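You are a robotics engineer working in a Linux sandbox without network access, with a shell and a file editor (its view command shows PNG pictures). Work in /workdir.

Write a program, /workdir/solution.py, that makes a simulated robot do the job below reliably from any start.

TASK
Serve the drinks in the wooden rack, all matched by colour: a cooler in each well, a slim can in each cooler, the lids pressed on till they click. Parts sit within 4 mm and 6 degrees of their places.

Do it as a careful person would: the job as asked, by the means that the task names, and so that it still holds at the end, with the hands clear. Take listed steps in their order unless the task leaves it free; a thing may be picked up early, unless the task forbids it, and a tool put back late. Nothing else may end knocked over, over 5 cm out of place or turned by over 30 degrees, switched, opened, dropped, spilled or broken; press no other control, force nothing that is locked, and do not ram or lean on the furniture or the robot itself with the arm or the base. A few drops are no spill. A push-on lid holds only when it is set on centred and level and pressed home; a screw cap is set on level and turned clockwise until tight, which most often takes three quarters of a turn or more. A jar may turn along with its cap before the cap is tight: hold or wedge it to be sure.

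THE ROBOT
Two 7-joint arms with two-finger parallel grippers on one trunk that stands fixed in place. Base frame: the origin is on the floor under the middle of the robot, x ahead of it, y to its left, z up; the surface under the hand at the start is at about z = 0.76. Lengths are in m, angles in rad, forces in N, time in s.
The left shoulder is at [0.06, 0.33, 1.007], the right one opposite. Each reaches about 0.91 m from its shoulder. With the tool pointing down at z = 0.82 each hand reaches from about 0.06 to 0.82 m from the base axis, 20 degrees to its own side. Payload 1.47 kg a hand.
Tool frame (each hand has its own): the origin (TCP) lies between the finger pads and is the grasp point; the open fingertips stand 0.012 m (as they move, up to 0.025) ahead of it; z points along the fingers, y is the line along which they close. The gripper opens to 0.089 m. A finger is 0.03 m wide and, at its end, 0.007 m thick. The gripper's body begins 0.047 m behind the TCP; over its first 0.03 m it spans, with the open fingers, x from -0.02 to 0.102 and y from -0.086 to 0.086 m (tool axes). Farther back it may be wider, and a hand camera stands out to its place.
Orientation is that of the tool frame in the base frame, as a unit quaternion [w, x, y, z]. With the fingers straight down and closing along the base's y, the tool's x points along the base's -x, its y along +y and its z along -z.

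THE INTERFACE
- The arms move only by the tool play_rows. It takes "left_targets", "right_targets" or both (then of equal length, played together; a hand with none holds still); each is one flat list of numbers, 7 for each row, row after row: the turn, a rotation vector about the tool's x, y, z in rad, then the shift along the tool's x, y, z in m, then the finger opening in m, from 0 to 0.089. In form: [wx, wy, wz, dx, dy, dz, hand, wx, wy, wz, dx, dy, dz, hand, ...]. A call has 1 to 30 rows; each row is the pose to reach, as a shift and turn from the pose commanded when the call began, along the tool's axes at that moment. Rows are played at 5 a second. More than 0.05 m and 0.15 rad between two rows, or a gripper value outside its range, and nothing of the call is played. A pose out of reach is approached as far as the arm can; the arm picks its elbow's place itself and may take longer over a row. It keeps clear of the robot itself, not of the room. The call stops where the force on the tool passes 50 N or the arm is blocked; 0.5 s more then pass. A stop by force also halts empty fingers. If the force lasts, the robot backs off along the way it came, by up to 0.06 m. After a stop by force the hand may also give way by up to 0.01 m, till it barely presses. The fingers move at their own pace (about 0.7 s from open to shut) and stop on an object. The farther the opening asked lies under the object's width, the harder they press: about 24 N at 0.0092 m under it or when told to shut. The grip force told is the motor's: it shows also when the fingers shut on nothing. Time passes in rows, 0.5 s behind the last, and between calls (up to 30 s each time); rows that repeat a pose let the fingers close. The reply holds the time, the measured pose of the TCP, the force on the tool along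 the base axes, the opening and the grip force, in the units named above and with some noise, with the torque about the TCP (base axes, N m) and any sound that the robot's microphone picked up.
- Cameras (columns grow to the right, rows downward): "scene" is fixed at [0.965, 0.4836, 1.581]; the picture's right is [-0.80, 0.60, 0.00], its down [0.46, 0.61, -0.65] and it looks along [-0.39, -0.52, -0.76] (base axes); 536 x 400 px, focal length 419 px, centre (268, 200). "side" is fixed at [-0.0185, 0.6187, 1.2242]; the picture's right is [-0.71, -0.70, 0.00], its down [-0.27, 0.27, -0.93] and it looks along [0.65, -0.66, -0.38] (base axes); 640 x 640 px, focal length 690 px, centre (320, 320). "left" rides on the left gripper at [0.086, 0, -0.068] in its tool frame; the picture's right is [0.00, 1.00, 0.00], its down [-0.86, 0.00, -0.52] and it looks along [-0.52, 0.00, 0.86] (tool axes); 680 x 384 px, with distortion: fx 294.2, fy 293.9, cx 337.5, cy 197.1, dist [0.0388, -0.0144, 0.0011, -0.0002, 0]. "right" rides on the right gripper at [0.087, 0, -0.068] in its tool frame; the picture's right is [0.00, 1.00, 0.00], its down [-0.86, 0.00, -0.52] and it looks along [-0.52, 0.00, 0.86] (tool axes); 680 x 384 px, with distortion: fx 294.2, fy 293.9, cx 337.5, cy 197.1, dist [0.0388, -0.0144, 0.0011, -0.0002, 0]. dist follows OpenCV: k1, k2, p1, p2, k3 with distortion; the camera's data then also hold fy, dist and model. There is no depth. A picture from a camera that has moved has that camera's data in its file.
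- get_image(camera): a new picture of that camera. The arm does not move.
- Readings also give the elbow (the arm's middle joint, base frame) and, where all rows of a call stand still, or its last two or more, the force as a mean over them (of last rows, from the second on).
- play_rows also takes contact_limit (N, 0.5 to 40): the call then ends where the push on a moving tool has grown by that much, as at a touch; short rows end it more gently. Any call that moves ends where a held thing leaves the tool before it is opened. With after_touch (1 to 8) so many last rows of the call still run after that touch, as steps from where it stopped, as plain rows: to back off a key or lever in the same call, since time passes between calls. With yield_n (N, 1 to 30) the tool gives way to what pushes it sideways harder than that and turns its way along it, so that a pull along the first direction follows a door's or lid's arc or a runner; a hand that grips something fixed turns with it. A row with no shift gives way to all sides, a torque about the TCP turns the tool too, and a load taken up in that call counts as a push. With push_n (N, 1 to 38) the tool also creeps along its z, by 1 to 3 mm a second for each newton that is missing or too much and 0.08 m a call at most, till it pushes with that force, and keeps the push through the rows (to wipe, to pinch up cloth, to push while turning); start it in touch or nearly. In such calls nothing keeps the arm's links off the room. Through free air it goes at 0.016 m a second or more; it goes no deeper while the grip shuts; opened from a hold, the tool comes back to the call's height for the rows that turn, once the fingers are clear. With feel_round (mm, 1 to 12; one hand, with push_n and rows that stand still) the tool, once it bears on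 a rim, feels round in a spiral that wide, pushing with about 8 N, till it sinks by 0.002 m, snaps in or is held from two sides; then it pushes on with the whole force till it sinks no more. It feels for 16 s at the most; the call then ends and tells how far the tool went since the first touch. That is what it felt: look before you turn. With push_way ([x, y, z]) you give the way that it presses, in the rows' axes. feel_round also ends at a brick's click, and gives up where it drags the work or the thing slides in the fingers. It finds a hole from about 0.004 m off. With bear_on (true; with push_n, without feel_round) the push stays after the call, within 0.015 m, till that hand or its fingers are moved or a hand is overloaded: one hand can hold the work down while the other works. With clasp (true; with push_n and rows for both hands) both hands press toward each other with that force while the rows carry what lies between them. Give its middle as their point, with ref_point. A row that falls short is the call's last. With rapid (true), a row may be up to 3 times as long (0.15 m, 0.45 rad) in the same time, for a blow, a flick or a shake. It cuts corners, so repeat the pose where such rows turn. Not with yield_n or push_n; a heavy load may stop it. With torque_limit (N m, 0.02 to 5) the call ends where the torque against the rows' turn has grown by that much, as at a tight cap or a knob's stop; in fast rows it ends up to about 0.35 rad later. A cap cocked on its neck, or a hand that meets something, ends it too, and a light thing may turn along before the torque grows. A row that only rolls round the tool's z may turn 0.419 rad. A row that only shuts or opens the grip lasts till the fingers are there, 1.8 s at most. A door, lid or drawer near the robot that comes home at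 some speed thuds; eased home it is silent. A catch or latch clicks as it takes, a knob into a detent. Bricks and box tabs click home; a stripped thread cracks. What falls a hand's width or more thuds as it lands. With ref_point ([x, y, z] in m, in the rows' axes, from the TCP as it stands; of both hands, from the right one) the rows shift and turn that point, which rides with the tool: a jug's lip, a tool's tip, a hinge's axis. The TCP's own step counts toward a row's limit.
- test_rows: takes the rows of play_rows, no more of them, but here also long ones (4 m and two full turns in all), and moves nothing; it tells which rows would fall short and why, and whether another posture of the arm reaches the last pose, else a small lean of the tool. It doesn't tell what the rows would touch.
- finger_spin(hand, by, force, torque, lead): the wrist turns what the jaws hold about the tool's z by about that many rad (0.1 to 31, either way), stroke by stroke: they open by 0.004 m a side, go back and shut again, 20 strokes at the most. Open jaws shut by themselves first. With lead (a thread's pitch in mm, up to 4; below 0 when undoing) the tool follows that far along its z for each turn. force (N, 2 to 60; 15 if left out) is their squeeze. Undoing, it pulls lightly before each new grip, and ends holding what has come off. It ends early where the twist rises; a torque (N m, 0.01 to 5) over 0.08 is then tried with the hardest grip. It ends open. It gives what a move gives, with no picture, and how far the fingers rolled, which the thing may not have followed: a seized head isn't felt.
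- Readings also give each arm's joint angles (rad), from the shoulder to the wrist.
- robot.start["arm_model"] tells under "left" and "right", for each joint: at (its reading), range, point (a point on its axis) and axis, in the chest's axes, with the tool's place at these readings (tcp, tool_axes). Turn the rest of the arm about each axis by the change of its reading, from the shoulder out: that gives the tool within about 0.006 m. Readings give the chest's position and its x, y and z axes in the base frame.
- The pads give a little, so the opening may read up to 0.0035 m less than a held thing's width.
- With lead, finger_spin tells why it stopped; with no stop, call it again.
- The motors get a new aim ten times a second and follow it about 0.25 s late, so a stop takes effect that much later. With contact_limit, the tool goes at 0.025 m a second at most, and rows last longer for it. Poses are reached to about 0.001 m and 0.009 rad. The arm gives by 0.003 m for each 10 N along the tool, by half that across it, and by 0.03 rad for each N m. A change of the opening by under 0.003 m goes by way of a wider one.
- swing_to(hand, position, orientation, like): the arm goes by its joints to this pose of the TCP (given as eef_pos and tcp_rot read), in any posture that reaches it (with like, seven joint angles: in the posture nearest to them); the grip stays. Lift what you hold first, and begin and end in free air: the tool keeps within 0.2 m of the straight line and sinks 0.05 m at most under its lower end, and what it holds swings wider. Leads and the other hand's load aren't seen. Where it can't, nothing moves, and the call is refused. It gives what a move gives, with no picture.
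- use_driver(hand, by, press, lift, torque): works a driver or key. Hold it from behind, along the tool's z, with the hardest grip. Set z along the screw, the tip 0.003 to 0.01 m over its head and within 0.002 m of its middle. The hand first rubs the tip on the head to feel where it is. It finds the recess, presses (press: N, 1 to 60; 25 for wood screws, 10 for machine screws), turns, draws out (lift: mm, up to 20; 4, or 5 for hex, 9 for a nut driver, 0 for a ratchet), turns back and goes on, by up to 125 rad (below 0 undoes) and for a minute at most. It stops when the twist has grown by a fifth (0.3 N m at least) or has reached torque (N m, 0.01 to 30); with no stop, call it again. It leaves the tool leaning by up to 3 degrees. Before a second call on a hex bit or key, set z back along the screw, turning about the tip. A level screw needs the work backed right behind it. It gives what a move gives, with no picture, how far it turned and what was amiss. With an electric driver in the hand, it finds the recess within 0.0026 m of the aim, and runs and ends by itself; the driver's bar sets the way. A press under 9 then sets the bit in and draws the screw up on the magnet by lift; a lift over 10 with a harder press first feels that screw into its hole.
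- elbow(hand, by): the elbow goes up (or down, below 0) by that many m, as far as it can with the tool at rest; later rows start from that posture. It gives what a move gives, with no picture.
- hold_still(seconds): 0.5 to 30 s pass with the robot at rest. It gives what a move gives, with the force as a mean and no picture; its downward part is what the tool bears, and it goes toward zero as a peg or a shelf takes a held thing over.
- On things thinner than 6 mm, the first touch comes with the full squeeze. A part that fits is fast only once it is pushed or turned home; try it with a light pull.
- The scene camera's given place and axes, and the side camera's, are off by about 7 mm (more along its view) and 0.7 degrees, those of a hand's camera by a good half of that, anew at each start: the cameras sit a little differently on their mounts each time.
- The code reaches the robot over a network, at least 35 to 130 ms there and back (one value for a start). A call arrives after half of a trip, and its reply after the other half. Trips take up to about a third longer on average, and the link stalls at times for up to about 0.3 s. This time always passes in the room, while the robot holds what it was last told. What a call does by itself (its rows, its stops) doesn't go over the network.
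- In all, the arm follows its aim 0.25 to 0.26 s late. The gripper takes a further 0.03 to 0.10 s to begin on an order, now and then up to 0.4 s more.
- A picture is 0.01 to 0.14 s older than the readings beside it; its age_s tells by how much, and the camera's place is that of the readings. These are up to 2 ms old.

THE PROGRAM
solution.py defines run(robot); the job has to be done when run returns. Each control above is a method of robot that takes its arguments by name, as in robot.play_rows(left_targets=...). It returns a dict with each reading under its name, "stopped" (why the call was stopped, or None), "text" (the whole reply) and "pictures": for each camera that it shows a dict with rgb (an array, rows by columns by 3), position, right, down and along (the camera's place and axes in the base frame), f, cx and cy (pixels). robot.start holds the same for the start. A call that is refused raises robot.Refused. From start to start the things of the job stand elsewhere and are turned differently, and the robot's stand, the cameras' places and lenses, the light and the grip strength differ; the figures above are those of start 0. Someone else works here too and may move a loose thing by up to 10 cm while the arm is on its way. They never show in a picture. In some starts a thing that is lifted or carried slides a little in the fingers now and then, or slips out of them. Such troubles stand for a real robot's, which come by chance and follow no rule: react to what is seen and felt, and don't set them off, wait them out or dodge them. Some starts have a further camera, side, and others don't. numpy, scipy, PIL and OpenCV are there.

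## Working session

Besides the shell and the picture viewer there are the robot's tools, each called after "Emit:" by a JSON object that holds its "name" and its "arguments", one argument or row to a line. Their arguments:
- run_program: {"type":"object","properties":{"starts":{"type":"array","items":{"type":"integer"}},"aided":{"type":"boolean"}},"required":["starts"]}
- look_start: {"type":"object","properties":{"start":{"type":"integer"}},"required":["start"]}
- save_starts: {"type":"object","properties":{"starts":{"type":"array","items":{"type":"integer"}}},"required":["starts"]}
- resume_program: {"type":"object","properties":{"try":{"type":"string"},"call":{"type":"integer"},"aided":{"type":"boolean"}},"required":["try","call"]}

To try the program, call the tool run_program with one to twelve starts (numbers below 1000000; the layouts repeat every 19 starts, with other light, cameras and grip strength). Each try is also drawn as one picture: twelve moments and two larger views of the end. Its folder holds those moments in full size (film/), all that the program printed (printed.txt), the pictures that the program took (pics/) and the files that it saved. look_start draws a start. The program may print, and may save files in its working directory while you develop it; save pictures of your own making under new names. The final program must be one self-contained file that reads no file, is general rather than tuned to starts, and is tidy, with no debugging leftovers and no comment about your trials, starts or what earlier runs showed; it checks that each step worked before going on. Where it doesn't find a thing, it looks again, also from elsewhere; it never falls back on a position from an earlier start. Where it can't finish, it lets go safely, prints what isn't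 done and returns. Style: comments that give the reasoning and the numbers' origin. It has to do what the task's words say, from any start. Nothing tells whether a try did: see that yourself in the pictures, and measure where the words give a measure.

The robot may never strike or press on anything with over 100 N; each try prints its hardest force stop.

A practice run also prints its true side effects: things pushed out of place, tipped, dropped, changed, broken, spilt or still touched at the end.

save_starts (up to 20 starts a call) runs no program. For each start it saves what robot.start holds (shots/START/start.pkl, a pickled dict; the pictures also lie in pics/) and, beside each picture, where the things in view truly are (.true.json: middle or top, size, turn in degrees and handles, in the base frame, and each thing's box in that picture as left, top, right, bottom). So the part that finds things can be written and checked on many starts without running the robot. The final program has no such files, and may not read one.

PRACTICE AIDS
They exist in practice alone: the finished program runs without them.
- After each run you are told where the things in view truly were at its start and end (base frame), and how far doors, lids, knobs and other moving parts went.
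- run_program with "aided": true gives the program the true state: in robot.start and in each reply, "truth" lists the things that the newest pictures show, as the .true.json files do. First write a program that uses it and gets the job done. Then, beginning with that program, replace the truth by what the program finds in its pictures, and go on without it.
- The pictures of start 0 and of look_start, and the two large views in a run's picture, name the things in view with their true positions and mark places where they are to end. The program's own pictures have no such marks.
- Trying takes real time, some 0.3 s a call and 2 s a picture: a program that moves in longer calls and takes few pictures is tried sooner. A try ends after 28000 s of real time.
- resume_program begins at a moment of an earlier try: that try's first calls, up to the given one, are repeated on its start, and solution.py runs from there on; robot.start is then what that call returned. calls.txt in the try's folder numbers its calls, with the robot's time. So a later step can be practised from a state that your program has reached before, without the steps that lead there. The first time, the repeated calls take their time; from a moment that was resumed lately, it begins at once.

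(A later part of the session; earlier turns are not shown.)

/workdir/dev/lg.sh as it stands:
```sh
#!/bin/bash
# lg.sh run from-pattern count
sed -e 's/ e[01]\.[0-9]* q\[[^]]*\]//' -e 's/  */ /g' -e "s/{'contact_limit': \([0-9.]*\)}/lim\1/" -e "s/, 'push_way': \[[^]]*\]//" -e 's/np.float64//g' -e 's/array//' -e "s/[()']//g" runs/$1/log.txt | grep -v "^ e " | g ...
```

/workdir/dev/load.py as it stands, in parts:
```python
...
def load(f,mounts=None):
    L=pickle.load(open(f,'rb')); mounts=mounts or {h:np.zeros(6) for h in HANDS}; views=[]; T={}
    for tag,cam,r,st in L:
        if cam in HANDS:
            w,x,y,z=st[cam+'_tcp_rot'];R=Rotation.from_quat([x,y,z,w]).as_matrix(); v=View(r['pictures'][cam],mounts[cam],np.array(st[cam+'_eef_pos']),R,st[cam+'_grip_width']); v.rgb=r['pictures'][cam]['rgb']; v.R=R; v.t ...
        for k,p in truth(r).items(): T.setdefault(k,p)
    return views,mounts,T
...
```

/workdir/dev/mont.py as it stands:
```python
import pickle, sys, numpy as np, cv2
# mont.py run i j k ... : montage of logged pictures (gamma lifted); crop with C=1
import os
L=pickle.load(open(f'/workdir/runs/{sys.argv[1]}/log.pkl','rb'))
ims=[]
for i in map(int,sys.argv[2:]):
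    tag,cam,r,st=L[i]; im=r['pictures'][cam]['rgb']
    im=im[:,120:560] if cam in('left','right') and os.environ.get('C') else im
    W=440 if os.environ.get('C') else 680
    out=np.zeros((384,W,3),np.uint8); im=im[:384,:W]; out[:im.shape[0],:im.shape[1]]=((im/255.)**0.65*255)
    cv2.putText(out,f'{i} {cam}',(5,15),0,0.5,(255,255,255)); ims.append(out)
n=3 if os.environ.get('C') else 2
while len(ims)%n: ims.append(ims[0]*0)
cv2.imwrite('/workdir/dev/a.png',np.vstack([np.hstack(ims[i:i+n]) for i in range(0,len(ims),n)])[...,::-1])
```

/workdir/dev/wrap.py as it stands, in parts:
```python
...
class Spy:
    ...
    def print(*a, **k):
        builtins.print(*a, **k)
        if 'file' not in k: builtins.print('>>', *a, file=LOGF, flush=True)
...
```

Emit:
{"name": "run_program", "arguments": {
  "starts": [100,101,102,103,104,105,106,107,108,109],
  "aided": true
}}

```text
start 100: the program ran to its end; ended at 741 s after 341 calls; force stops 0; side effects: none; picture: runs/011_start100/film.png
truly, at the start (base frame, m): drinks rack middle [0.755, -0.188, 0.777], turned -91.0 degrees; red can cooler middle [0.546, 0.167, 0.809], turned -90.0 degrees; slim red can middle [0.677, -0.02, 0.832], turned -103.0 degrees; yellow can cooler middle [0.73, 0.076, 0.809], turned -90.0 degrees; slim yellow can middle [0.54, 0.093, 0.832], turned -85.0 degrees; green can cooler middle [0.638, 0.166, 0.809], turned -90.0 degrees; slim green can middle [0.546, -0.013, 0.832], turned -82.0 degrees; blue can cooler middle [0.846, 0.012, 0.804], turned 141.0 degrees; slim blue can middle [0.638, 0.076, 0.832], turned -68.0 degrees; red can lid middle [0.73, 0.166, 0.773], turned -90.0 degrees; yellow can lid middle [0.73, 0.256, 0.773], turned -90.0 degrees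; green can lid middle [0.546, 0.257, 0.773], turned -90.0 degrees; blue can lid middle [0.638, 0.256, 0.773], turned -90.0 degrees; salt shaker middle [0.59, -0.26, 0.804], turned -90.0 degrees
truly, at the end (base frame, m): drinks rack middle [0.755, -0.188, 0.777], turned -91.0 degrees; red can cooler middle [0.707, -0.141, 0.818], turned -116.0 degrees; slim red can middle [0.707, -0.141, 0.846], turned -83.0 degrees; yellow can cooler middle [0.707, -0.235, 0.818], turned -136.0 degrees; slim yellow can middle [0.706, -0.235, 0.846], turned -115.0 degrees; green can cooler middle [0.804, -0.141, 0.818], turned -123.0 degrees; slim green can middle [0.805, -0.141, 0.846], turned -138.0 degrees; blue can cooler middle [0.803, -0.237, 0.818], turned 147.0 degrees; slim blue can middle [0.804, -0.237, 0.846], turned -92.0 degrees; red can lid middle [0.707, -0.141, 0.916], turned -90.0 degrees; yellow can lid middle [0.706, -0.235, 0.916], turned -106.0 degrees; green can lid middle [0.805, -0.141, 0.916], turned -89.0 degrees; blue can lid middle [0.804, -0.237, 0.916], turned -121.0 degrees; salt shaker middle [0.59, -0.26, 0.804], turned -90.0 degrees; tumbler middle [0.61, -0.4, 0.806], turned -90.0 degrees
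truly, parts that move: orange can ring pull turns from 0 (shut) to 100 (open) degrees: -0 at the start, -0 to -0 on the way, -0 at the end; cassette slot flap turns from 0 (shut) to 90 (open) degrees: -0 at the start, -0 to -0 on the way, -0 at the end; tracking knob turns from -90 (shut) to 90 (open) degrees: -0 at the start, -0 to -0 on the way, -0 at the end; sound switch slides from 0 (shut) to 7 (open) mm: 0 at the start, 0 to 0 on the way, 0 at the end; repeat switch slides from 0 (shut) to 7 (open) mm: 0 at the start, 0 to 0 on the way, 0 at the end; key lock switch slides from 0 (shut) to 7 (open) mm: 0 at the start, 0 to 0 on the way, 0 at the end
Looking again: the yellow cooler does not show where it should be.
All four drinks are served.

start 101: the program ran to its end; ended at 788 s after 404 calls; force stops 0; side effects: none; picture: runs/011_start101/film.png
truly, at the start (base frame, m): drinks rack middle [0.742, -0.235, 0.777], turned -91.0 degrees; red can cooler middle [0.563, 0.105, 0.809], turned -90.0 degrees; slim red can middle [0.655, -0.075, 0.832], turned -110.0 degrees; yellow can cooler middle [0.863, 0.0, 0.804], turned 64.0 degrees; slim yellow can middle [0.563, 0.015, 0.832], turned -96.0 degrees; green can cooler middle [0.644, 0.105, 0.809], turned -168.0 degrees; slim green can middle [0.563, -0.075, 0.832], turned -82.0 degrees; blue can cooler middle [0.747, -0.075, 0.809], turned -90.0 degrees; slim blue can middle [0.655, 0.015, 0.832], turned -68.0 degrees; red can lid middle [0.733, 0.122, 0.773], turned -93.0 degrees; yellow can lid middle [0.747, 0.195, 0.773], turned -90.0 degrees; green can lid middle [0.563, 0.195, 0.773], turned -90.0 degrees; blue can lid middle [0.644, 0.195, 0.773], turned 20.0 degrees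; salt shaker middle [0.59, -0.31, 0.804], turned -90.0 degrees; serving tray middle [0.655, 0.06, 0.764], turned -90.0 degrees; tumbler middle [0.61, -0.45, 0.806], turned -90.0 degrees
truly, at the end (base frame, m): drinks rack middle [0.742, -0.235, 0.777], turned -91.0 degrees; red can cooler middle [0.695, -0.186, 0.818], turned -162.0 degrees; slim red can middle [0.694, -0.186, 0.846], turned -128.0 degrees; yellow can cooler middle [0.694, -0.281, 0.818], turned 68.0 degrees; slim yellow can middle [0.694, -0.282, 0.846], turned -120.0 degrees; green can cooler middle [0.792, -0.188, 0.818], turned -134.0 degrees; slim green can middle [0.792, -0.187, 0.846], turned -105.0 degrees; blue can cooler middle [0.79, -0.284, 0.818], turned -104.0 degrees; slim blue can middle [0.79, -0.285, 0.846], turned -110.0 degrees; red can lid middle [0.694, -0.186, 0.916], turned -144.0 degrees; yellow can lid middle [0.694, -0.282, 0.916], turned 149.0 degrees; green can lid middle [0.792, -0.187, 0.916], turned -103.0 degrees; blue can lid middle [0.79, -0.285, 0.916], turned -19.0 degrees; salt shaker middle [0.59, -0.31, 0.804], turned -90.0 degrees; tumbler middle [0.61, -0.45, 0.806], turned -90.0 degrees
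truly, parts that move: orange can ring pull turns from 0 (shut) to 100 (open) degrees: -0 at the start, -0 to -0 on the way, -0 at the end; cassette slot flap turns from 0 (shut) to 90 (open) degrees: -0 at the start, -0 to -0 on the way, -0 at the end; tracking knob turns from -90 (shut) to 90 (open) degrees: -0 at the start, -0 to -0 on the way, -0 at the end; sound switch slides from 0 (shut) to 7 (open) mm: 0 at the start, 0 to 0 on the way, 0 at the end; repeat switch slides from 0 (shut) to 7 (open) mm: 0 at the start, 0 to 0 on the way, 0 at the end; key lock switch slides from 0 (shut) to 7 (open) mm: 0 at the start, 0 to 0 on the way, 0 at the end; recorder record button slides from 0 (shut) to 2 (open) mm: -0 at the start, -0 to -0 on the way, -0 at the end; recorder rewind button slides from 0 (shut) to 2 (open) mm: -0 at the start, -0 to -0 on the way, -0 at the end
Looking again: the right hand lost what it held.
Looking again: the blue lid does not show where it should be.
All four drinks are served.

start 102: the program ran to its end; ended at 1282 s after 610 calls; force stops 0; side effects: none; picture: runs/011_start102/film.png
truly, at the start (base frame, m): drinks rack middle [0.728, -0.188, 0.777], turned -89.0 degrees; red can cooler middle [0.563, 0.155, 0.809], turned -90.0 degrees; slim red can middle [0.655, -0.025, 0.832], turned -110.0 degrees; yellow can cooler middle [0.747, 0.065, 0.809], turned -90.0 degrees; slim yellow can middle [0.582, 0.061, 0.832], turned -91.0 degrees; green can cooler middle [0.655, 0.155, 0.809], turned -90.0 degrees; slim green can middle [0.545, -0.039, 0.832], turned 135.0 degrees; blue can cooler middle [0.874, -0.017, 0.804], turned -136.0 degrees; slim blue can middle [0.655, 0.065, 0.832], turned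 -68.0 degrees; red can lid middle [0.747, 0.155, 0.773], turned -90.0 degrees; yellow can lid middle [0.747, 0.245, 0.773], turned -90.0 degrees; green can lid middle [0.563, 0.245, 0.773], turned -90.0 degrees; blue can lid middle [0.655, 0.245, 0.773], turned -90.0 degrees; salt shaker middle [0.59, -0.26, 0.804], turned -90.0 degrees; serving tray middle [0.655, 0.11, 0.764], turned -90.0 degrees; tumbler middle [0.61, -0.4, 0.806], turned -90.0 degrees
truly, at the end (base frame, m): drinks rack middle [0.726, -0.188, 0.777], turned -88.0 degrees; red can cooler middle [0.677, -0.143, 0.818], turned -94.0 degrees; slim red can middle [0.678, -0.143, 0.846], turned -135.0 degrees; yellow can cooler middle [0.679, -0.238, 0.818], turned -103.0 degrees; slim yellow can middle [0.678, -0.238, 0.846], turned -116.0 degrees; green can cooler middle [0.758, -0.153, 0.821], turned -103.0 degrees; slim green can middle [0.545, -0.04, 0.832], turned 135.0 degrees; blue can cooler middle [0.775, -0.236, 0.818], turned 174.0 degrees; slim blue can middle [0.776, -0.236, 0.846], turned -82.0 degrees; red can lid middle [0.678, -0.143, 0.916], turned -91.0 degrees; yellow can lid middle [0.678, -0.238, 0.916], turned -167.0 degrees; green can lid middle [0.563, 0.245, 0.773], turned -90.0 degrees; blue can lid middle [0.776, -0.236, 0.916], turned -126.0 degrees; salt shaker middle [0.59, -0.26, 0.804], turned -90.0 degrees; tumbler middle [0.61, -0.4, 0.806], turned -90.0 degrees
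truly, parts that move: orange can ring pull turns from 0 (shut) to 100 (open) degrees: -0 at the start, -0 to -0 on the way, -0 at the end; cassette slot flap turns from 0 (shut) to 90 (open) degrees: -0 at the start, -0 to -0 on the way, -0 at the end; tracking knob turns from -90 (shut) to 90 (open) degrees: -0 at the start, -0 to -0 on the way, -0 at the end; sound switch slides from 0 (shut) to 7 (open) mm: 0 at the start, 0 to 0 on the way, 0 at the end; repeat switch slides from 0 (shut) to 7 (open) mm: 0 at the start, 0 to 0 on the way, 0 at the end; key lock switch slides from 0 (shut) to 7 (open) mm: 0 at the start, 0 to 0 on the way, 0 at the end
Looking again: the blue cooler did not go home.
Looking again: no picture shows the green cooler or the green well.
Looking again: no picture shows the green cooler or the green well.
Looking again: no picture shows the green cooler or the green well.
Looking again: no picture shows the green cooler or the green well.
Looking again: no picture shows the green cooler or the green well.
Looking again: no picture shows the green cooler or the green well.
Not in place: green cooler, green can, green lid.

start 103: the program ran to its end; ended at 763 s after 387 calls; force stops 0; side effects: none; picture: runs/011_start103/film.png
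truly, at the start (base frame, m): drinks rack middle [0.745, -0.23, 0.777], turned -90.0 degrees; red can cooler middle [0.546, 0.109, 0.809], turned -88.0 degrees; slim red can middle [0.644, -0.068, 0.832], turned -108.0 degrees; yellow can cooler middle [0.733, 0.025, 0.809], turned -88.0 degrees; slim yellow can middle [0.549, 0.019, 0.832], turned -94.0 degrees; green can cooler middle [0.638, 0.112, 0.809], turned -88.0 degrees; slim green can middle [0.557, -0.157, 0.827], turned -153.0 degrees; blue can cooler middle [0.736, -0.065, 0.809], turned -88.0 degrees; slim blue can middle [0.641, 0.022, 0.832], turned -66.0 degrees; red can lid middle [0.732, 0.12, 0.773], turned -63.0 degrees; yellow can lid middle [0.727, 0.205, 0.773], turned -88.0 degrees; green can lid middle [0.543, 0.199, 0.773], turned -88.0 degrees; blue can lid middle [0.635, 0.202, 0.773], turned -88.0 degrees; serving tray middle [0.639, 0.067, 0.764], turned -88.0 degrees; salt shaker middle [0.59, -0.31, 0.804], turned -90.0 degrees; popcorn bowl middle [0.715, 0.387, 0.825], turned -90.0 degrees
truly, at the end (base frame, m): drinks rack middle [0.745, -0.23, 0.777], turned -90.0 degrees; red can cooler middle [0.697, -0.181, 0.818], turned -152.0 degrees; slim red can middle [0.697, -0.181, 0.846], turned -126.0 degrees; yellow can cooler middle [0.697, -0.278, 0.818], turned -126.0 degrees; slim yellow can middle [0.698, -0.278, 0.846], turned -125.0 degrees; green can cooler middle [0.793, -0.181, 0.818], turned -129.0 degrees; slim green can middle [0.794, -0.181, 0.846], turned -160.0 degrees; blue can cooler middle [0.794, -0.279, 0.818], turned -85.0 degrees; slim blue can middle [0.794, -0.279, 0.846], turned -105.0 degrees; red can lid middle [0.697, -0.181, 0.916], turned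 -114.0 degrees; yellow can lid middle [0.698, -0.278, 0.916], turned -100.0 degrees; green can lid middle [0.794, -0.181, 0.916], turned -102.0 degrees; blue can lid middle [0.794, -0.279, 0.916], turned -104.0 degrees; salt shaker middle [0.59, -0.31, 0.804], turned -90.0 degrees; tumbler middle [0.61, -0.45, 0.806], turned -90.0 degrees
truly, parts that move: orange can ring pull turns from 0 (shut) to 100 (open) degrees: -0 at the start, -0 to -0 on the way, -0 at the end; tracking knob turns from -90 (shut) to 90 (open) degrees: -0 at the start, -0 to -0 on the way, -0 at the end; cassette slot flap turns from 0 (shut) to 90 (open) degrees: -0 at the start, -0 to -0 on the way, -0 at the end; sound switch slides from 0 (shut) to 7 (open) mm: 0 at the start, 0 to 0 on the way, 0 at the end; repeat switch slides from 0 (shut) to 7 (open) mm: 0 at the start, 0 to 0 on the way, 0 at the end; recorder power button slides from 0 (shut) to 2 (open) mm: -0 at the start, -0 to -0 on the way, -0 at the end
Looking again: the blue cooler does not show where it should be.
Looking again: the right hand lost what it held.
All four drinks are served.

start 104: the program ran to its end; ended at 679 s after 327 calls; force stops 0; side effects: none; picture: runs/011_start104/film.png
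truly, at the start (base frame, m): drinks rack middle [0.745, -0.18, 0.777], turned -90.0 degrees; red can cooler middle [0.563, 0.155, 0.809], turned -90.0 degrees; slim red can middle [0.655, -0.025, 0.832], turned -110.0 degrees; yellow can cooler middle [0.747, 0.065, 0.809], turned -90.0 degrees; slim yellow can middle [0.563, 0.065, 0.832], turned -96.0 degrees; green can cooler middle [0.646, 0.153, 0.809], turned 70.0 degrees; slim green can middle [0.563, -0.025, 0.832], turned -82.0 degrees; blue can cooler middle [0.747, -0.025, 0.809], turned -90.0 degrees; slim blue can middle [0.655, 0.065, 0.832], turned -68.0 degrees; red can lid middle [0.747, 0.155, 0.773], turned -90.0 degrees; yellow can lid middle [0.747, 0.245, 0.773], turned -90.0 degrees; green can lid middle [0.534, 0.329, 0.768], turned 62.0 degrees; blue can lid middle [0.655, 0.245, 0.773], turned -90.0 degrees; salt shaker middle [0.59, -0.26, 0.804], turned -90.0 degrees
truly, at the end (base frame, m): drinks rack middle [0.745, -0.18, 0.777], turned -90.0 degrees; red can cooler middle [0.696, -0.134, 0.818], turned -81.0 degrees; slim red can middle [0.696, -0.134, 0.846], turned -135.0 degrees; yellow can cooler middle [0.697, -0.228, 0.818], turned -131.0 degrees; slim yellow can middle [0.697, -0.228, 0.846], turned -125.0 degrees; green can cooler middle [0.793, -0.133, 0.818], turned 23.0 degrees; slim green can middle [0.793, -0.133, 0.846], turned -135.0 degrees; blue can cooler middle [0.793, -0.228, 0.818], turned -121.0 degrees; slim blue can middle [0.794, -0.228, 0.846], turned -109.0 degrees; red can lid middle [0.696, -0.134, 0.916], turned -89.0 degrees; yellow can lid middle [0.697, -0.228, 0.916], turned -177.0 degrees; green can lid middle [0.793, -0.133, 0.916], turned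 45.0 degrees; blue can lid middle [0.794, -0.228, 0.916], turned -118.0 degrees; salt shaker middle [0.59, -0.26, 0.804], turned -90.0 degrees; tumbler middle [0.61, -0.4, 0.806], turned -90.0 degrees
truly, parts that move: selector sixth input button slides from 0 (shut) to 3 (open) mm: -0 at the start, -0 to -0 on the way, -0 at the end; orange can ring pull turns from 0 (shut) to 100 (open) degrees: -0 at the start, -0 to -0 on the way, -0 at the end; sound switch slides from 0 (shut) to 7 (open) mm: 0 at the start, 0 to 0 on the way, 0 at the end; repeat switch slides from 0 (shut) to 7 (open) mm: 0 at the start, 0 to 0 on the way, 0 at the end
Looking again: the yellow cooler does not show where it should be.
All four drinks are served.

start 105: the program ran to its end; ended at 530 s after 267 calls; force stops 0; side effects: none; picture: runs/011_start105/film.png
truly, at the start (base frame, m): drinks rack middle [0.755, -0.237, 0.777], turned -88.0 degrees; red can cooler middle [0.54, 0.108, 0.809], turned -91.0 degrees; slim red can middle [0.63, -0.073, 0.832], turned -111.0 degrees; yellow can cooler middle [0.723, 0.016, 0.809], turned -91.0 degrees; slim yellow can middle [0.539, 0.018, 0.832], turned -97.0 degrees; green can cooler middle [0.632, 0.107, 0.809], turned -91.0 degrees; slim green can middle [0.539, -0.141, 0.827], turned 68.0 degrees; blue can cooler middle [0.722, -0.074, 0.809], turned -91.0 degrees; slim blue can middle [0.647, 0.017, 0.832], turned 79.0 degrees; red can lid middle [0.724, 0.106, 0.773], turned -91.0 degrees; yellow can lid middle [0.734, 0.186, 0.773], turned -11.0 degrees; green can lid middle [0.531, 0.186, 0.773], turned 73.0 degrees; blue can lid middle [0.633, 0.197, 0.773], turned -91.0 degrees; salt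 shaker middle [0.59, -0.31, 0.804], turned -90.0 degrees; tumbler middle [0.61, -0.45, 0.806], turned -90.0 degrees; popcorn scoop middle [0.78, -0.47, 0.781], turned -82.0 degrees
truly, at the end (base frame, m): drinks rack middle [0.755, -0.237, 0.777], turned -89.0 degrees; red can cooler middle [0.706, -0.19, 0.818], turned -143.0 degrees; slim red can middle [0.706, -0.189, 0.846], turned -130.0 degrees; yellow can cooler middle [0.709, -0.286, 0.818], turned -99.0 degrees; slim yellow can middle [0.71, -0.286, 0.846], turned -124.0 degrees; green can cooler middle [0.801, -0.187, 0.818], turned -73.0 degrees; slim green can middle [0.8, -0.187, 0.846], turned 57.0 degrees; blue can cooler middle [0.805, -0.283, 0.818], turned -128.0 degrees; slim blue can middle [0.806, -0.283, 0.846], turned 45.0 degrees; red can lid middle [0.706, -0.189, 0.916], turned -134.0 degrees; yellow can lid middle [0.71, -0.286, 0.916], turned -22.0 degrees; green can lid middle [0.8, -0.187, 0.916], turned 44.0 degrees; blue can lid middle [0.806, -0.283, 0.916], turned -99.0 degrees; salt shaker middle [0.59, -0.31, 0.804], turned -90.0 degrees; tumbler middle [0.61, -0.45, 0.806], turned -90.0 degrees
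truly, parts that move: orange can ring pull turns from 0 (shut) to 100 (open) degrees: -0 at the start, -0 to -0 on the way, -0 at the end; cassette slot flap turns from 0 (shut) to 90 (open) degrees: -0 at the start, -0 to -0 on the way, -0 at the end; tracking knob turns from -90 (shut) to 90 (open) degrees: -0 at the start, -0 to -0 on the way, -0 at the end; sound switch slides from 0 (shut) to 7 (open) mm: 0 at the start, 0 to 0 on the way, 0 at the end; repeat switch slides from 0 (shut) to 7 (open) mm: 0 at the start, 0 to 0 on the way, 0 at the end
All four drinks are served.

start 106: the program ran to its end; ended at 684 s after 329 calls; force stops 0; side effects: none; picture: runs/011_start106/film.png
truly, at the start (base frame, m): drinks rack middle [0.742, -0.186, 0.777], turned -88.0 degrees; red can cooler middle [0.563, 0.155, 0.809], turned -90.0 degrees; slim red can middle [0.655, -0.025, 0.832], turned -110.0 degrees; yellow can cooler middle [0.747, 0.065, 0.809], turned -90.0 degrees; slim yellow can middle [0.563, 0.065, 0.832], turned -96.0 degrees; green can cooler middle [0.655, 0.155, 0.809], turned -90.0 degrees; slim green can middle [0.563, -0.025, 0.832], turned -82.0 degrees; blue can cooler middle [0.858, -0.006, 0.804], turned -99.0 degrees; slim blue can middle [0.648, 0.073, 0.832], turned 65.0 degrees; red can lid middle [0.747, 0.155, 0.773], turned -90.0 degrees; yellow can lid middle [0.747, 0.245, 0.773], turned -90.0 degrees; green can lid middle [0.579, 0.253, 0.773], turned 73.0 degrees; blue can lid middle [0.655, 0.245, 0.773], turned -90.0 degrees; salt shaker middle [0.59, -0.26, 0.804], turned -90.0 degrees
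truly, at the end (base frame, m): drinks rack middle [0.741, -0.186, 0.777], turned -88.0 degrees; red can cooler middle [0.692, -0.141, 0.818], turned -64.0 degrees; slim red can middle [0.692, -0.141, 0.846], turned -128.0 degrees; yellow can cooler middle [0.695, -0.236, 0.818], turned -96.0 degrees; slim yellow can middle [0.695, -0.236, 0.846], turned -126.0 degrees; green can cooler middle [0.787, -0.136, 0.818], turned -123.0 degrees; slim green can middle [0.788, -0.136, 0.846], turned -121.0 degrees; blue can cooler middle [0.792, -0.234, 0.818], turned -91.0 degrees; slim blue can middle [0.792, -0.233, 0.846], turned 31.0 degrees; red can lid middle [0.692, -0.141, 0.916], turned -91.0 degrees; yellow can lid middle [0.695, -0.236, 0.916], turned -169.0 degrees; green can lid middle [0.788, -0.136, 0.916], turned 92.0 degrees; blue can lid middle [0.792, -0.233, 0.916], turned -119.0 degrees; salt shaker middle [0.59, -0.26, 0.804], turned -90.0 degrees; tumbler middle [0.61, -0.4, 0.806], turned -90.0 degrees
truly, parts that move: selector second input button slides from 0 (shut) to 3 (open) mm: -0 at the start, -0 to -0 on the way, -0 at the end; selector third input button slides from 0 (shut) to 3 (open) mm: -0 at the start, -0 to -0 on the way, -0 at the end; selector sixth input button slides from 0 (shut) to 3 (open) mm: -0 at the start, -0 to -0 on the way, -0 at the end; selector fifth input button slides from 0 (shut) to 3 (open) mm: -0 at the start, -0 to -0 on the way, -0 at the end; selector fourth input button slides from 0 (shut) to 3 (open) mm: -0 at the start, -0 to -0 on the way, -0 at the end; orange can ring pull turns from 0 (shut) to 100 (open) degrees: -0 at the start, -0 to -0 on the way, -0 at the end; cassette slot flap turns from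 0 (shut) to 90 (open) degrees: -0 at the start, -0 to -0 on the way, -0 at the end; key lock switch slides from 0 (shut) to 7 (open) mm: 0 at the start, 0 to 0 on the way, 0 at the end
Looking again: the red cooler does not show where it should be.
All four drinks are served.

start 107: the program ran to its end; ended at 568 s after 270 calls; force stops 0; side effects: none; picture: runs/011_start107/film.png
truly, at the start (base frame, m): drinks rack middle [0.745, -0.18, 0.777], turned -90.0 degrees; red can cooler middle [0.574, 0.143, 0.809], turned -104.0 degrees; slim red can middle [0.655, -0.025, 0.832], turned -110.0 degrees; yellow can cooler middle [0.747, 0.065, 0.809], turned -90.0 degrees; slim yellow can middle [0.563, 0.065, 0.832], turned -96.0 degrees; green can cooler middle [0.655, 0.155, 0.809], turned -90.0 degrees; slim green can middle [0.563, -0.025, 0.832], turned -82.0 degrees; blue can cooler middle [0.859, -0.013, 0.804], turned -127.0 degrees; slim blue can middle [0.664, 0.057, 0.832], turned 85.0 degrees; red can lid middle [0.747, 0.155, 0.773], turned -90.0 degrees; yellow can lid middle [0.747, 0.245, 0.773], turned -90.0 degrees; green can lid middle [0.582, 0.251, 0.773], turned -93.0 degrees; blue can lid middle [0.672, 0.247, 0.773], turned 95.0 degrees; salt shaker middle [0.59, -0.26, 0.804], turned -90.0 degrees; tumbler middle [0.61, -0.4, 0.806], turned -90.0 degrees; serving tray middle [0.655, 0.11, 0.764], turned -90.0 degrees
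truly, at the end (base frame, m): drinks rack middle [0.744, -0.181, 0.777], turned -90.0 degrees; red can cooler middle [0.697, -0.134, 0.818], turned -114.0 degrees; slim red can middle [0.697, -0.134, 0.846], turned -105.0 degrees; yellow can cooler middle [0.696, -0.23, 0.818], turned -102.0 degrees; slim yellow can middle [0.696, -0.23, 0.846], turned -125.0 degrees; green can cooler middle [0.793, -0.134, 0.818], turned -130.0 degrees; slim green can middle [0.793, -0.134, 0.846], turned -136.0 degrees; blue can cooler middle [0.793, -0.228, 0.818], turned -118.0 degrees; slim blue can middle [0.793, -0.228, 0.846], turned 46.0 degrees; red can lid middle [0.697, -0.134, 0.916], turned -90.0 degrees; yellow can lid middle [0.696, -0.23, 0.916], turned -169.0 degrees; green can lid middle [0.793, -0.134, 0.916], turned -81.0 degrees; blue can lid middle [0.793, -0.228, 0.916], turned 74.0 degrees; salt shaker middle [0.59, -0.26, 0.804], turned -90.0 degrees; tumbler middle [0.61, -0.4, 0.806], turned -90.0 degrees
truly, parts that move: orange can ring pull turns from 0 (shut) to 100 (open) degrees: -0 at the start, -0 to -0 on the way, -0 at the end; tracking knob turns from -90 (shut) to 90 (open) degrees: -0 at the start, -0 to -0 on the way, -0 at the end; sound switch slides from 0 (shut) to 7 (open) mm: 0 at the start, 0 to 0 on the way, 0 at the end; repeat switch slides from 0 (shut) to 7 (open) mm: 0 at the start, 0 to 0 on the way, 0 at the end; key lock switch slides from 0 (shut) to 7 (open) mm: 0 at the start, 0 to 0 on the way, 0 at the end
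All four drinks are served.

start 108: the program ran to its end; ended at 551 s after 267 calls; force stops 0; side effects: none; picture: runs/011_start108/film.png
truly, at the start (base frame, m): drinks rack middle [0.745, -0.182, 0.777], turned -90.0 degrees; red can cooler middle [0.552, 0.163, 0.809], turned -91.0 degrees; slim red can middle [0.615, -0.004, 0.832], turned 90.0 degrees; yellow can cooler middle [0.843, -0.015, 0.804], turned -19.0 degrees; slim yellow can middle [0.55, 0.073, 0.832], turned -97.0 degrees; green can cooler middle [0.644, 0.162, 0.809], turned -91.0 degrees; slim green can middle [0.531, -0.027, 0.832], turned 134.0 degrees; blue can cooler middle [0.733, -0.02, 0.809], turned -91.0 degrees; slim blue can middle [0.678, 0.084, 0.832], turned 88.0 degrees; red can lid middle [0.719, 0.171, 0.773], turned -84.0 degrees; yellow can lid middle [0.737, 0.25, 0.773], turned -91.0 degrees; green can lid middle [0.553, 0.253, 0.773], turned -91.0 degrees; blue can lid middle [0.658, 0.248, 0.773], turned -1.0 degrees; salt shaker middle [0.59, -0.26, 0.804], turned -90.0 degrees; popcorn bowl middle [0.715, 0.437, 0.825], turned -90.0 degrees
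truly, at the end (base frame, m): drinks rack middle [0.745, -0.182, 0.777], turned -90.0 degrees; red can cooler middle [0.698, -0.134, 0.818], turned -126.0 degrees; slim red can middle [0.698, -0.134, 0.846], turned 107.0 degrees; yellow can cooler middle [0.696, -0.229, 0.818], turned -18.0 degrees; slim yellow can middle [0.696, -0.229, 0.846], turned -133.0 degrees; green can cooler middle [0.793, -0.134, 0.818], turned -65.0 degrees; slim green can middle [0.794, -0.134, 0.846], turned 124.0 degrees; blue can cooler middle [0.794, -0.23, 0.818], turned -126.0 degrees; slim blue can middle [0.794, -0.23, 0.846], turned 62.0 degrees; red can lid middle [0.698, -0.134, 0.916], turned -70.0 degrees; yellow can lid middle [0.696, -0.229, 0.916], turned -164.0 degrees; green can lid middle [0.794, -0.134, 0.916], turned -88.0 degrees; blue can lid middle [0.794, -0.231, 0.916], turned -30.0 degrees; salt shaker middle [0.59, -0.26, 0.804], turned -90.0 degrees; tumbler middle [0.61, -0.4, 0.806], turned -90.0 degrees
truly, parts that move: orange can ring pull turns from 0 (shut) to 100 (open) degrees: -0 at the start, -0 to -0 on the way, -0 at the end; cassette slot flap turns from 0 (shut) to 90 (open) degrees: -0 at the start, -0 to -0 on the way, -0 at the end; tracking knob turns from -90 (shut) to 90 (open) degrees: -0 at the start, -0 to -0 on the way, -0 at the end; key lock switch slides from 0 (shut) to 7 (open) mm: 0 at the start, 0 to 0 on the way, 0 at the end; recorder record button slides from 0 (shut) to 2 (open) mm: -0 at the start, -0 to -0 on the way, -0 at the end
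All four drinks are served.

start 109: the program ran to its end; ended at 744 s after 361 calls; force stops 0; side effects: none; picture: runs/011_start109/film.png
truly, at the start (base frame, m): drinks rack middle [0.749, -0.184, 0.777], turned -86.0 degrees; red can cooler middle [0.549, 0.168, 0.809], turned -91.0 degrees; slim red can middle [0.667, -0.029, 0.832], turned 84.0 degrees; yellow can cooler middle [0.731, 0.074, 0.809], turned -91.0 degrees; slim yellow can middle [0.547, 0.078, 0.832], turned -97.0 degrees; green can cooler middle [0.641, 0.166, 0.809], turned -91.0 degrees; slim green can middle [0.577, -0.101, 0.827], turned 82.0 degrees; blue can cooler middle [0.881, -0.015, 0.804], turned 143.0 degrees; slim blue can middle [0.639, 0.076, 0.832], turned -69.0 degrees; red can lid middle [0.733, 0.164, 0.773], turned -91.0 degrees; yellow can lid middle [0.734, 0.254, 0.773], turned -91.0 degrees; green can lid middle [0.551, 0.258, 0.773], turned -91.0 degrees; blue can lid middle [0.661, 0.255, 0.773], turned -96.0 degrees; salt shaker middle [0.59, -0.26, 0.804], turned -90.0 degrees; serving tray middle [0.64, 0.121, 0.764], turned -91.0 degrees; tumbler middle [0.61, -0.4, 0.806], turned -90.0 degrees
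truly, at the end (base frame, m): drinks rack middle [0.748, -0.187, 0.777], turned -87.0 degrees; red can cooler middle [0.698, -0.141, 0.818], turned -98.0 degrees; slim red can middle [0.698, -0.141, 0.846], turned 66.0 degrees; yellow can cooler middle [0.702, -0.238, 0.818], turned -51.0 degrees; slim yellow can middle [0.703, -0.238, 0.846], turned -129.0 degrees; green can cooler middle [0.795, -0.136, 0.818], turned -124.0 degrees; slim green can middle [0.795, -0.136, 0.846], turned 80.0 degrees; blue can cooler middle [0.799, -0.233, 0.818], turned 147.0 degrees; slim blue can middle [0.799, -0.234, 0.846], turned -90.0 degrees; red can lid middle [0.698, -0.141, 0.916], turned -84.0 degrees; yellow can lid middle [0.703, -0.238, 0.916], turned -173.0 degrees; green can lid middle [0.795, -0.136, 0.916], turned -94.0 degrees; blue can lid middle [0.799, -0.234, 0.916], turned -109.0 degrees; salt shaker middle [0.59, -0.26, 0.804], turned -90.0 degrees; tumbler middle [0.61, -0.4, 0.806], turned -90.0 degrees
truly, parts that move: orange can ring pull turns from 0 (shut) to 100 (open) degrees: -0 at the start, -0 to -0 on the way, -0 at the end; cassette slot flap turns from 0 (shut) to 90 (open) degrees: -0 at the start, -0 to -0 on the way, -0 at the end; tracking knob turns from -90 (shut) to 90 (open) degrees: -0 at the start, -0 to -0 on the way, -0 at the end; sound switch slides from 0 (shut) to 7 (open) mm: 0 at the start, 0 to 0 on the way, 0 at the end; repeat switch slides from 0 (shut) to 7 (open) mm: 0 at the start, 0 to 0 on the way, 0 at the end; key lock switch slides from 0 (shut) to 7 (open) mm: 0 at the start, 0 to 0 on the way, 0 at the end
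Looking again: the green cooler does not show where it should be.
All four drinks are served.
```

```bash
cd /workdir; python3 dev/an.py 011 | cut -c1-900
```

```text
== 011_start100 real time 1080 cpu 86
 | gco r20 | rco r10 | bco r42 | yco l42 !the yellow cooler astray. | yco r20 i15 FEEL | bca r20 | gca r28 | yca r10 slid@220[0,-1,-11,0] i11 | rca r10 | gli r23 SNAP | bli r30 SNAP | rli l30 SNAP | yli l-9 aside slid@308[-1,1,-5,1] | yli r8 SNAP !All four drinks are served.
== 011_start101 real time 1125 cpu 100
 | bco r10 | gco r28 | rco r10 | yco r42 | gca r20 | bca r20 | yca r10 THUD !the right hand lost what it held. | yca r10 | rca r10 | gli r16 SNAP | bli r23 !the blue lid astray. | bli r16 SNAP | rli r30 SNAP | yli l8 aside | yli r8 SNAP !All four drinks are served.
== 011_start102 real time 1838 cpu 211
 | gco r20 | rco l20 i15 FEEL | rco r10 i15 FEEL | bco r47 slid@111[2,0,-29,3] i49 FEEL i48 FEEL i37 slid@123[-3,0,1,-2] !the blue cooler did not go home. found 14 [] | bco r10 slid@194[0,0,-3,1] i18 FEEL i3 | yco r28 i15 FEEL !no picture shows the green cooler or the green well. found 14 [] !no picture shows the green cooler or the green well. found 14 [] !no picture shows the green cooler or the green well. found 14 [] !no picture shows the green cooler or the green well. found 14 [] !no picture shows the green cooler or the green well. found 14 [] !no picture shows the green cooler or the green well. found 14 [] | bca r20 | yca r10 | rca r10 | bli r30 SNAP | rli l23 SNAP | yli l37 SNAP !Not in place: green cooler, green can, green lid.
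== 011_start103 real time 1093 cpu 100
 | bco r10 !the blue cooler astray. | gco r20 | rco r10 slid@136[-2,0,-5,0] i5 | yco r20 | bco r10 | gca r20 | bca r20 !the right hand lost what it held. | bca r20 | yca r10 | rca r10 | gli r16 SNAP | bli r23 SNAP | rli r30 SNAP | yli r37 SNAP !All four drinks are served.
== 011_start104 real time 1029 cpu 79
 | bco r20 | rco r10 slid@73[-1,1,-7,1] i22 FEEL i7 | gco r20 slid@91[-1,1,-4,1] i3 | yco r28 !the yellow cooler astray. | yco r20 slid@168[-1,0,-8,3] i22 FEEL i7 | bca r20 | gca r28 | yca r10 | rca r10 | gli r30 SNAP | bli r30 SNAP | rli l23 SNAP | yli l37 SNAP !All four drinks are served.
== 011_start105 real time 830 cpu 51
 | bco r20 | gco r20 | rco r10 i16 FEEL | yco r20 i15 slid@113[-2,-3,1,4] FEEL | bca r20 | gca r20 | yca r10 | rca r10 | gli r16 SNAP | bli r23 i4 slid@218[0,0,0,3] PUSH FEEL SNAP | rli r23 SNAP | yli r37 SNAP !All four drinks are served.
== 011_start106 real time 1025 cpu 76
 | gco r20 i16 FEEL | rco l28 !the red cooler astray. | bco r42 | rco l28 | yco r28 | bca r20 | gca r20 | yca r10 | rca r10 | gli r23 SNAP | bli r30 SNAP | rli l23 SNAP | yli l37 SNAP !All four drinks are served.
== 011_start107 real time 887 cpu 50
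 | gco r20 | rco r10 | bco r42 i15 FEEL | yco r28 i14 slid@113[1,2,1,3] FEEL | bca r20 | gca r28 | rca r10 | yca r10 | gli r23 SNAP | rli l23 SNAP | bli r37 slid@236[0,1,0,6] slid@237[0,-1,0,-5] PUSH SNAP | yli l37 SNAP !All four drinks are served.
== 011_start108 real time 853 cpu 53
 | bco r20 | rco r10 | gco r28 i14 slid@95[-2,-1,0,3] FEEL | yco r42 i15 FEEL | bca r20 | gca r28 | yca r10 | rca r10 | gli r23 SNAP | bli r30 SNAP | rli l30 SNAP | yli l37 SNAP !All four drinks are served.
== 011_start109 real time 1130 cpu 72
 | gco r20 | rco r10 | bco r47 i16 FEEL | bco r20 i16 FEEL | yco l42 | bca r20 | gca r28 | gco l47 !the green cooler astray. | yca r10 | rca r10 | gli r23 SNAP | bli r37 slid@296[0,0,-5,1] SNAP i5 | rli l30 SNAP | yli l23 aside | yli r8 SNAP !All four drinks are served.
```

```bash
cd /workdir; dev/lg.sh 011_start102 "pick cooler, blue" 75 250 | grep -v "pic [0-9]" | cut -c1-330 | head -60
```

```text
pick cooler, blue right tilt 47 cost 6.0 True
103 R 14 t239 [865. -23. 976.1] az21 t46.9 F [-0.4 0.1 0. ] g74.9/0 
measure cooler, blue moved, [-0.2, -0.2], err, array[-0.1, -0.1], size -0.6 sup 0.99
105 R 4 t240 [866.6 -20.7 974.6] az21 t47.2 F [0. 0.2 0. ] g74.9/0 
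106 R 11 t244 [867.3 -19.2 888.5] az21 t47.2 F [ 0.4 0.1 -0.3] g74.9/0 lim5 [blue cooler rel [ 7. -0.4 -40.5] tilt 0]
108 R 7 t247 [867.6 -19.6 836.4] az21 t47.2 F [ 0. 0.8 -0.6] g74.9/0 lim5 [blue cooler rel [ 6.9 0.1 11.6] tilt 0]
110 R 1 t248 [867.6 -19.6 836.6] az21 t47.2 F [1.1 0.3 0.1] g59.7/28 [blue cooler rel [ 6.9 0.1 11.4] tilt 0]
111 R 27 t254 [ 658.8 -304.3 967.8] az30 t47.4 F [-0.4 -0.2 -0.9] g58.4/24 [blue cooler rel [ 9.3 -0.4 -17.8] tilt 3]
measure well, blue moved, [-2.1, 0.7], err, array[nan, nan], size 0.1 sup 0.78
113 R 9 t257 [ 770.1 -239.5 967.4] az30 t47.4 F [ 0.2 -0.3 -1. ] g58.4/24 [blue cooler rel [ 9.1 -0.1 -18.4] tilt 3]
114 R 12 t261 [ 770.4 -236.4 899.6] az30 t47.5 F [-0.2 0.1 0.7] g58.4/25 lim4 TOUCH [blue cooler rel [ 9.6 -0.5 -18.6] tilt 3]
inserted [ 0.7 2.1 48.7 1.5 4.1]
115 R 3 t278 [ 771.7 -236.5 898.4] az31 t47.8 F [-0.9 0.6 6.2] g58.4/24 {push_n: 12, feel_round: 4} [the right tool went since the first touch: [0.0009, 0.001, -0.0011]] [blue cooler rel [ 8.6 0.1 -17.4] tilt 3]
inserted [ 2. 2. 47.5 19.6 10.8]
116 R 3 t294 [ 766.3 -237.6 888.1] az29 t46.3 F [ 1.1 0.2 -0.4] g58.4/24 {push_n: 12, feel_round: 8} [the right tool went since the first touch: [-0.0055, -0.001, -0.0103]] [blue cooler rel [ 7.1 -0.9 -17.1] tilt 2]
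inserted [ -3.4 0.9 37.2 -24.2 -15.5]
117 R 16 t298 [ 766.4 -235.8 969.1] az29 t45.7 F [ 0.4 0.3 -0.5] g58.4/25 lim8 [blue cooler rel [ 7.1 -0.7 -17.1] tilt 2]
118 R 0 t300 [ 766.5 -236.1 969. ] az29 t45.7 F [ 0.6 -0.9 -1.1] g58.4/24 {seconds: 1.0} [blue cooler rel [ 7.2 -0.4 -17. ] tilt 2]
119 R 26 t306 [ 406.5 -3.4 1000.4] az43 t47.1 F [-1.4 -0.9 -0.3] g58.4/25 [blue cooler rel [ 8.4 -0.5 -16.4] tilt 3]
120 R 19 t312 [404.5 -5.6 865.3] az43 t47.0 F [-0.7 -0.3 0.3] g58.4/24 lim3 TOUCH [blue cooler rel [ 7.2 -0.4 -16.3] tilt 2]
121 R 0 t313 [404.7 -5.5 865.4] az43 t47.1 F [ 0.2 0.4 -0.8] g58.4/24 {seconds: 1.0} [blue cooler rel [ 6.9 -0.4 -16.4] tilt 2]
122 R 10 t316 [453.8 -2.2 894.4] az17 t47.1 F [ 0.7 0. -1.6] g58.4/25 [blue cooler rel [ 7.5 -0. -16.4] tilt 2]
123 R 6 t318 [453.4 -1.5 865.1] az17 t47.1 F [-0.5 -0.3 0.1] g58.4/25 lim3 TOUCH [blue cooler rel [ 6.7 -0.5 -17.1] tilt 1]
124 R 0 t320 [453.5 -1.5 865.3] az17 t47.1 F [ 1. -0.5 -0.7] g58.4/24 {seconds: 1.0} [blue cooler rel [ 6.7 -0.5 -16.3] tilt 1]
125 R 7 t322 [464.3 47.3 897.3] az28 t47.4 F [0.3 0.3 0.2] g58.4/24 [blue cooler rel [ 7.2 -0.7 -16.3] tilt 1]
126 R 6 t324 [463.5 46.8 864.7] az28 t47.4 F [ 0.1 -0.2 1.1] g58.4/24 lim3 TOUCH [blue cooler rel [ 6.4 0.3 -16.7] tilt 1]
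127 R 0 t325 [463.5 46.9 864.7] az28 t47.4 F [ 0.2 -0.1 -0.3] g58.4/24 {seconds: 1.0} [blue cooler rel [ 6.3 0.2 -16.7] tilt 1]
128 R 8 t328 [415.5 45.1 894.3] az46 t47.0 F [ 1.1 -0.8 -0.5] g58.4/24 [blue cooler rel [ 5.9 -0.6 -16.3] tilt 0]
129 R 6 t330 [415.7 44.9 864.6] az47 t47.1 F [-0.5 -0.6 1.2] g58.4/24 lim3 TOUCH [blue cooler rel [ 6.7 0.4 -16.6] tilt 0]
130 R 0 t331 [414.6 44.7 864.6] az47 t47.1 F [ 0.3 -0.1 -0.2] g58.4/24 {seconds: 1.0} [blue cooler rel [ 6.1 -0.2 -16.6] tilt 0]
131 R 8 t333 [464.5 97. 894.7] az47 t47.2 F [ 0.3 -0.5 0. ] g58.4/25 [blue cooler rel [ 6. -0.5 -16.7] tilt 1]
132 R 6 t336 [464.9 95.9 864.6] az46 t47.5 F [0.4 0.3 0.2] g58.4/24 lim3 TOUCH [blue cooler rel [ 5.8 -0.1 -16.6] tilt 0]
133 R 0 t337 [465.2 94.8 864.6] az46 t47.5 F [ 0.1 -0.5 0.6] g58.4/24 {seconds: 1.0} [blue cooler rel [ 6.4 -0.6 -16.6] tilt 0]
134 R 23 t342 [ 473.5 -174.3 998.7] az21 t46.9 F [-0.1 0.4 -0.2] g58.4/24 [blue cooler rel [ 6. 0.2 -16.7] tilt 1]
135 R 19 t349 [ 475.5 -171.2 864.9] az21 t47.0 F [ 0.1 -0.4 1.2] g58.4/25 lim3 TOUCH [blue cooler rel [ 5.6 -0.8 -16.9] tilt 1]
136 R 0 t350 [ 475.5 -171.1 864.9] az21 t47.0 F [-0.7 -0.3 -0.5] g58.4/25 {seconds: 1.0} [blue cooler rel [ 5.9 0. -16.9] tilt 1]
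137 R 21 t351 [ 475.1 -170.7 864.9] az21 t46.9 F [-0.4 -0.8 0.4] g58.4/24 lim3 TOUCH [blue cooler rel [ 5.2 -0.2 -16.9] tilt 1]
138 R 1 t352 [ 474.8 -170.9 864.8] az21 t47.5 F [-0.8 0.2 0.1] g74.7/0 [blue cooler rel [ 5.5 -0.1 -16.8] tilt 0]
139 R 14 t357 [ 473.6 -170.2 974.5] az21 t47.5 F [-0.6 0.4 0.1] g74.7/0 lim8 
>> Looking again: the blue cooler did not go home.
140 R 14 t361 [ 356.2 -380.6 1139.7] az0 t17.7 F [-0.7 -0.4 0. ] g74.7/0 
141 L 4 t362 [ 339.2 359.6 1110.9] az0 t25.3 F [ 0.2 0.9 -0.6] g88.6/0 
143 L 8 t364 [ 474.2 362.7 1115.6] az25 t30.8 F [ 0.2 -0.3 -0.4] g88.6/0 
145 L 10 t367 [ 591.1 386.7 1106.9] az-10 t31.2 F [-0.2 0.4 -0.1] g88.6/0 
147 L 9 t369 [ 726.7 295.7 1070.6] az20 t45.1 F [ 0.1 -1.1 0.1] g88.6/0 
149 L 12 t372 [ 605.1 261.2 1101.2] az-25 t25.1 F [ 0.3 0.1 -0.6] g88.6/0 
151 L 9 t375 [ 717.3 147.8 1072.7] az-20 t39.8 F [-0.2 0.6 -0.3] g88.6/0 
153 L 7 t377 [ 614.5 93.4 1098.8] az-20 t31.0 F [-0.3 -0.3 -0.5] g88.6/0 
155 L 14 t380 [ 534.5 136.3 1086.6] az-75 t20.2 F [-0.6 -0.2 0. ] g88.6/0 
157 L 15 t384 [ 488.8 228.9 1114.9] az-15 t34.9 F [ 0.3 -0.7 -0.7] g88.6/0 
159 L 9 t386 [ 387.9 101.5 1106.8] az-35 t30.8 F [-0.8 0.1 0.9] g88.6/0 
161 L 10 t389 [ 376.2 280.5 1101.9] az-70 t14.9 F [0.4 0.2 0.5] g88.6/0 
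163 L 18 t393 [ 360.6 380.7 1139.9] az-0 t17.1 F [-0.1 0.2 0.6] g88.6/0 
164 R 4 t395 [ 341.3 -361.1 1110.8] az0 t24.8 F [0.5 0.1 0. ] g88.8/0 
166 R 8 t397 [ 475. -362. 1116.9] az-25 t31.2 F [ 0.3 -0.4 0.1] g88.8/0 
168 R 10 t400 [ 591.8 -386.7 1107.3] az10 t30.8 F [ 0.1 0.4 -0.3] g88.8/0 
170 R 9 t402 [ 728.8 -296.9 1069.5] az-20 t45.0 F [ 0.9 -0.3 0.1] g88.8/0 
```

```bash
cd /workdir; grep -E "^(104|107|109|112|17[0-9]) pic" runs/011_start102/log.txt | tr '\n' ' '; python3 - <<'EOF'
import pickle
L=pickle.load(open('runs/011_start102/log.pkl','rb'))
last=None
for i,(n,cam,r,st) in enumerate(L[:70]):
    for t in r.get('truth',[]):
        if t['name']=='green can cooler':
            c=(t['centre'],t['tilt'])
            if c!=last: print(i,n,c); last=c
EOF
C=1 python3 dev/mont.py 011_start102 37 39 40 55 56 57
```

```text
104 pic 37 right 107 pic 38 right 109 pic 39 right 112 pic 40 right 171 pic 55 right 173 pic 56 right 175 pic 57 right 177 pic 58 right 179 pic 59 right 0 4 ([0.655, 0.155, 0.809], 0)
25 57 ([0.718, -0.147, 0.968], 0)
26 64 ([0.776, -0.14, 0.818], 0)
31 83 ([0.773, -0.139, 0.818], 0)
40 112 ([0.758, -0.153, 0.821], 63)
```

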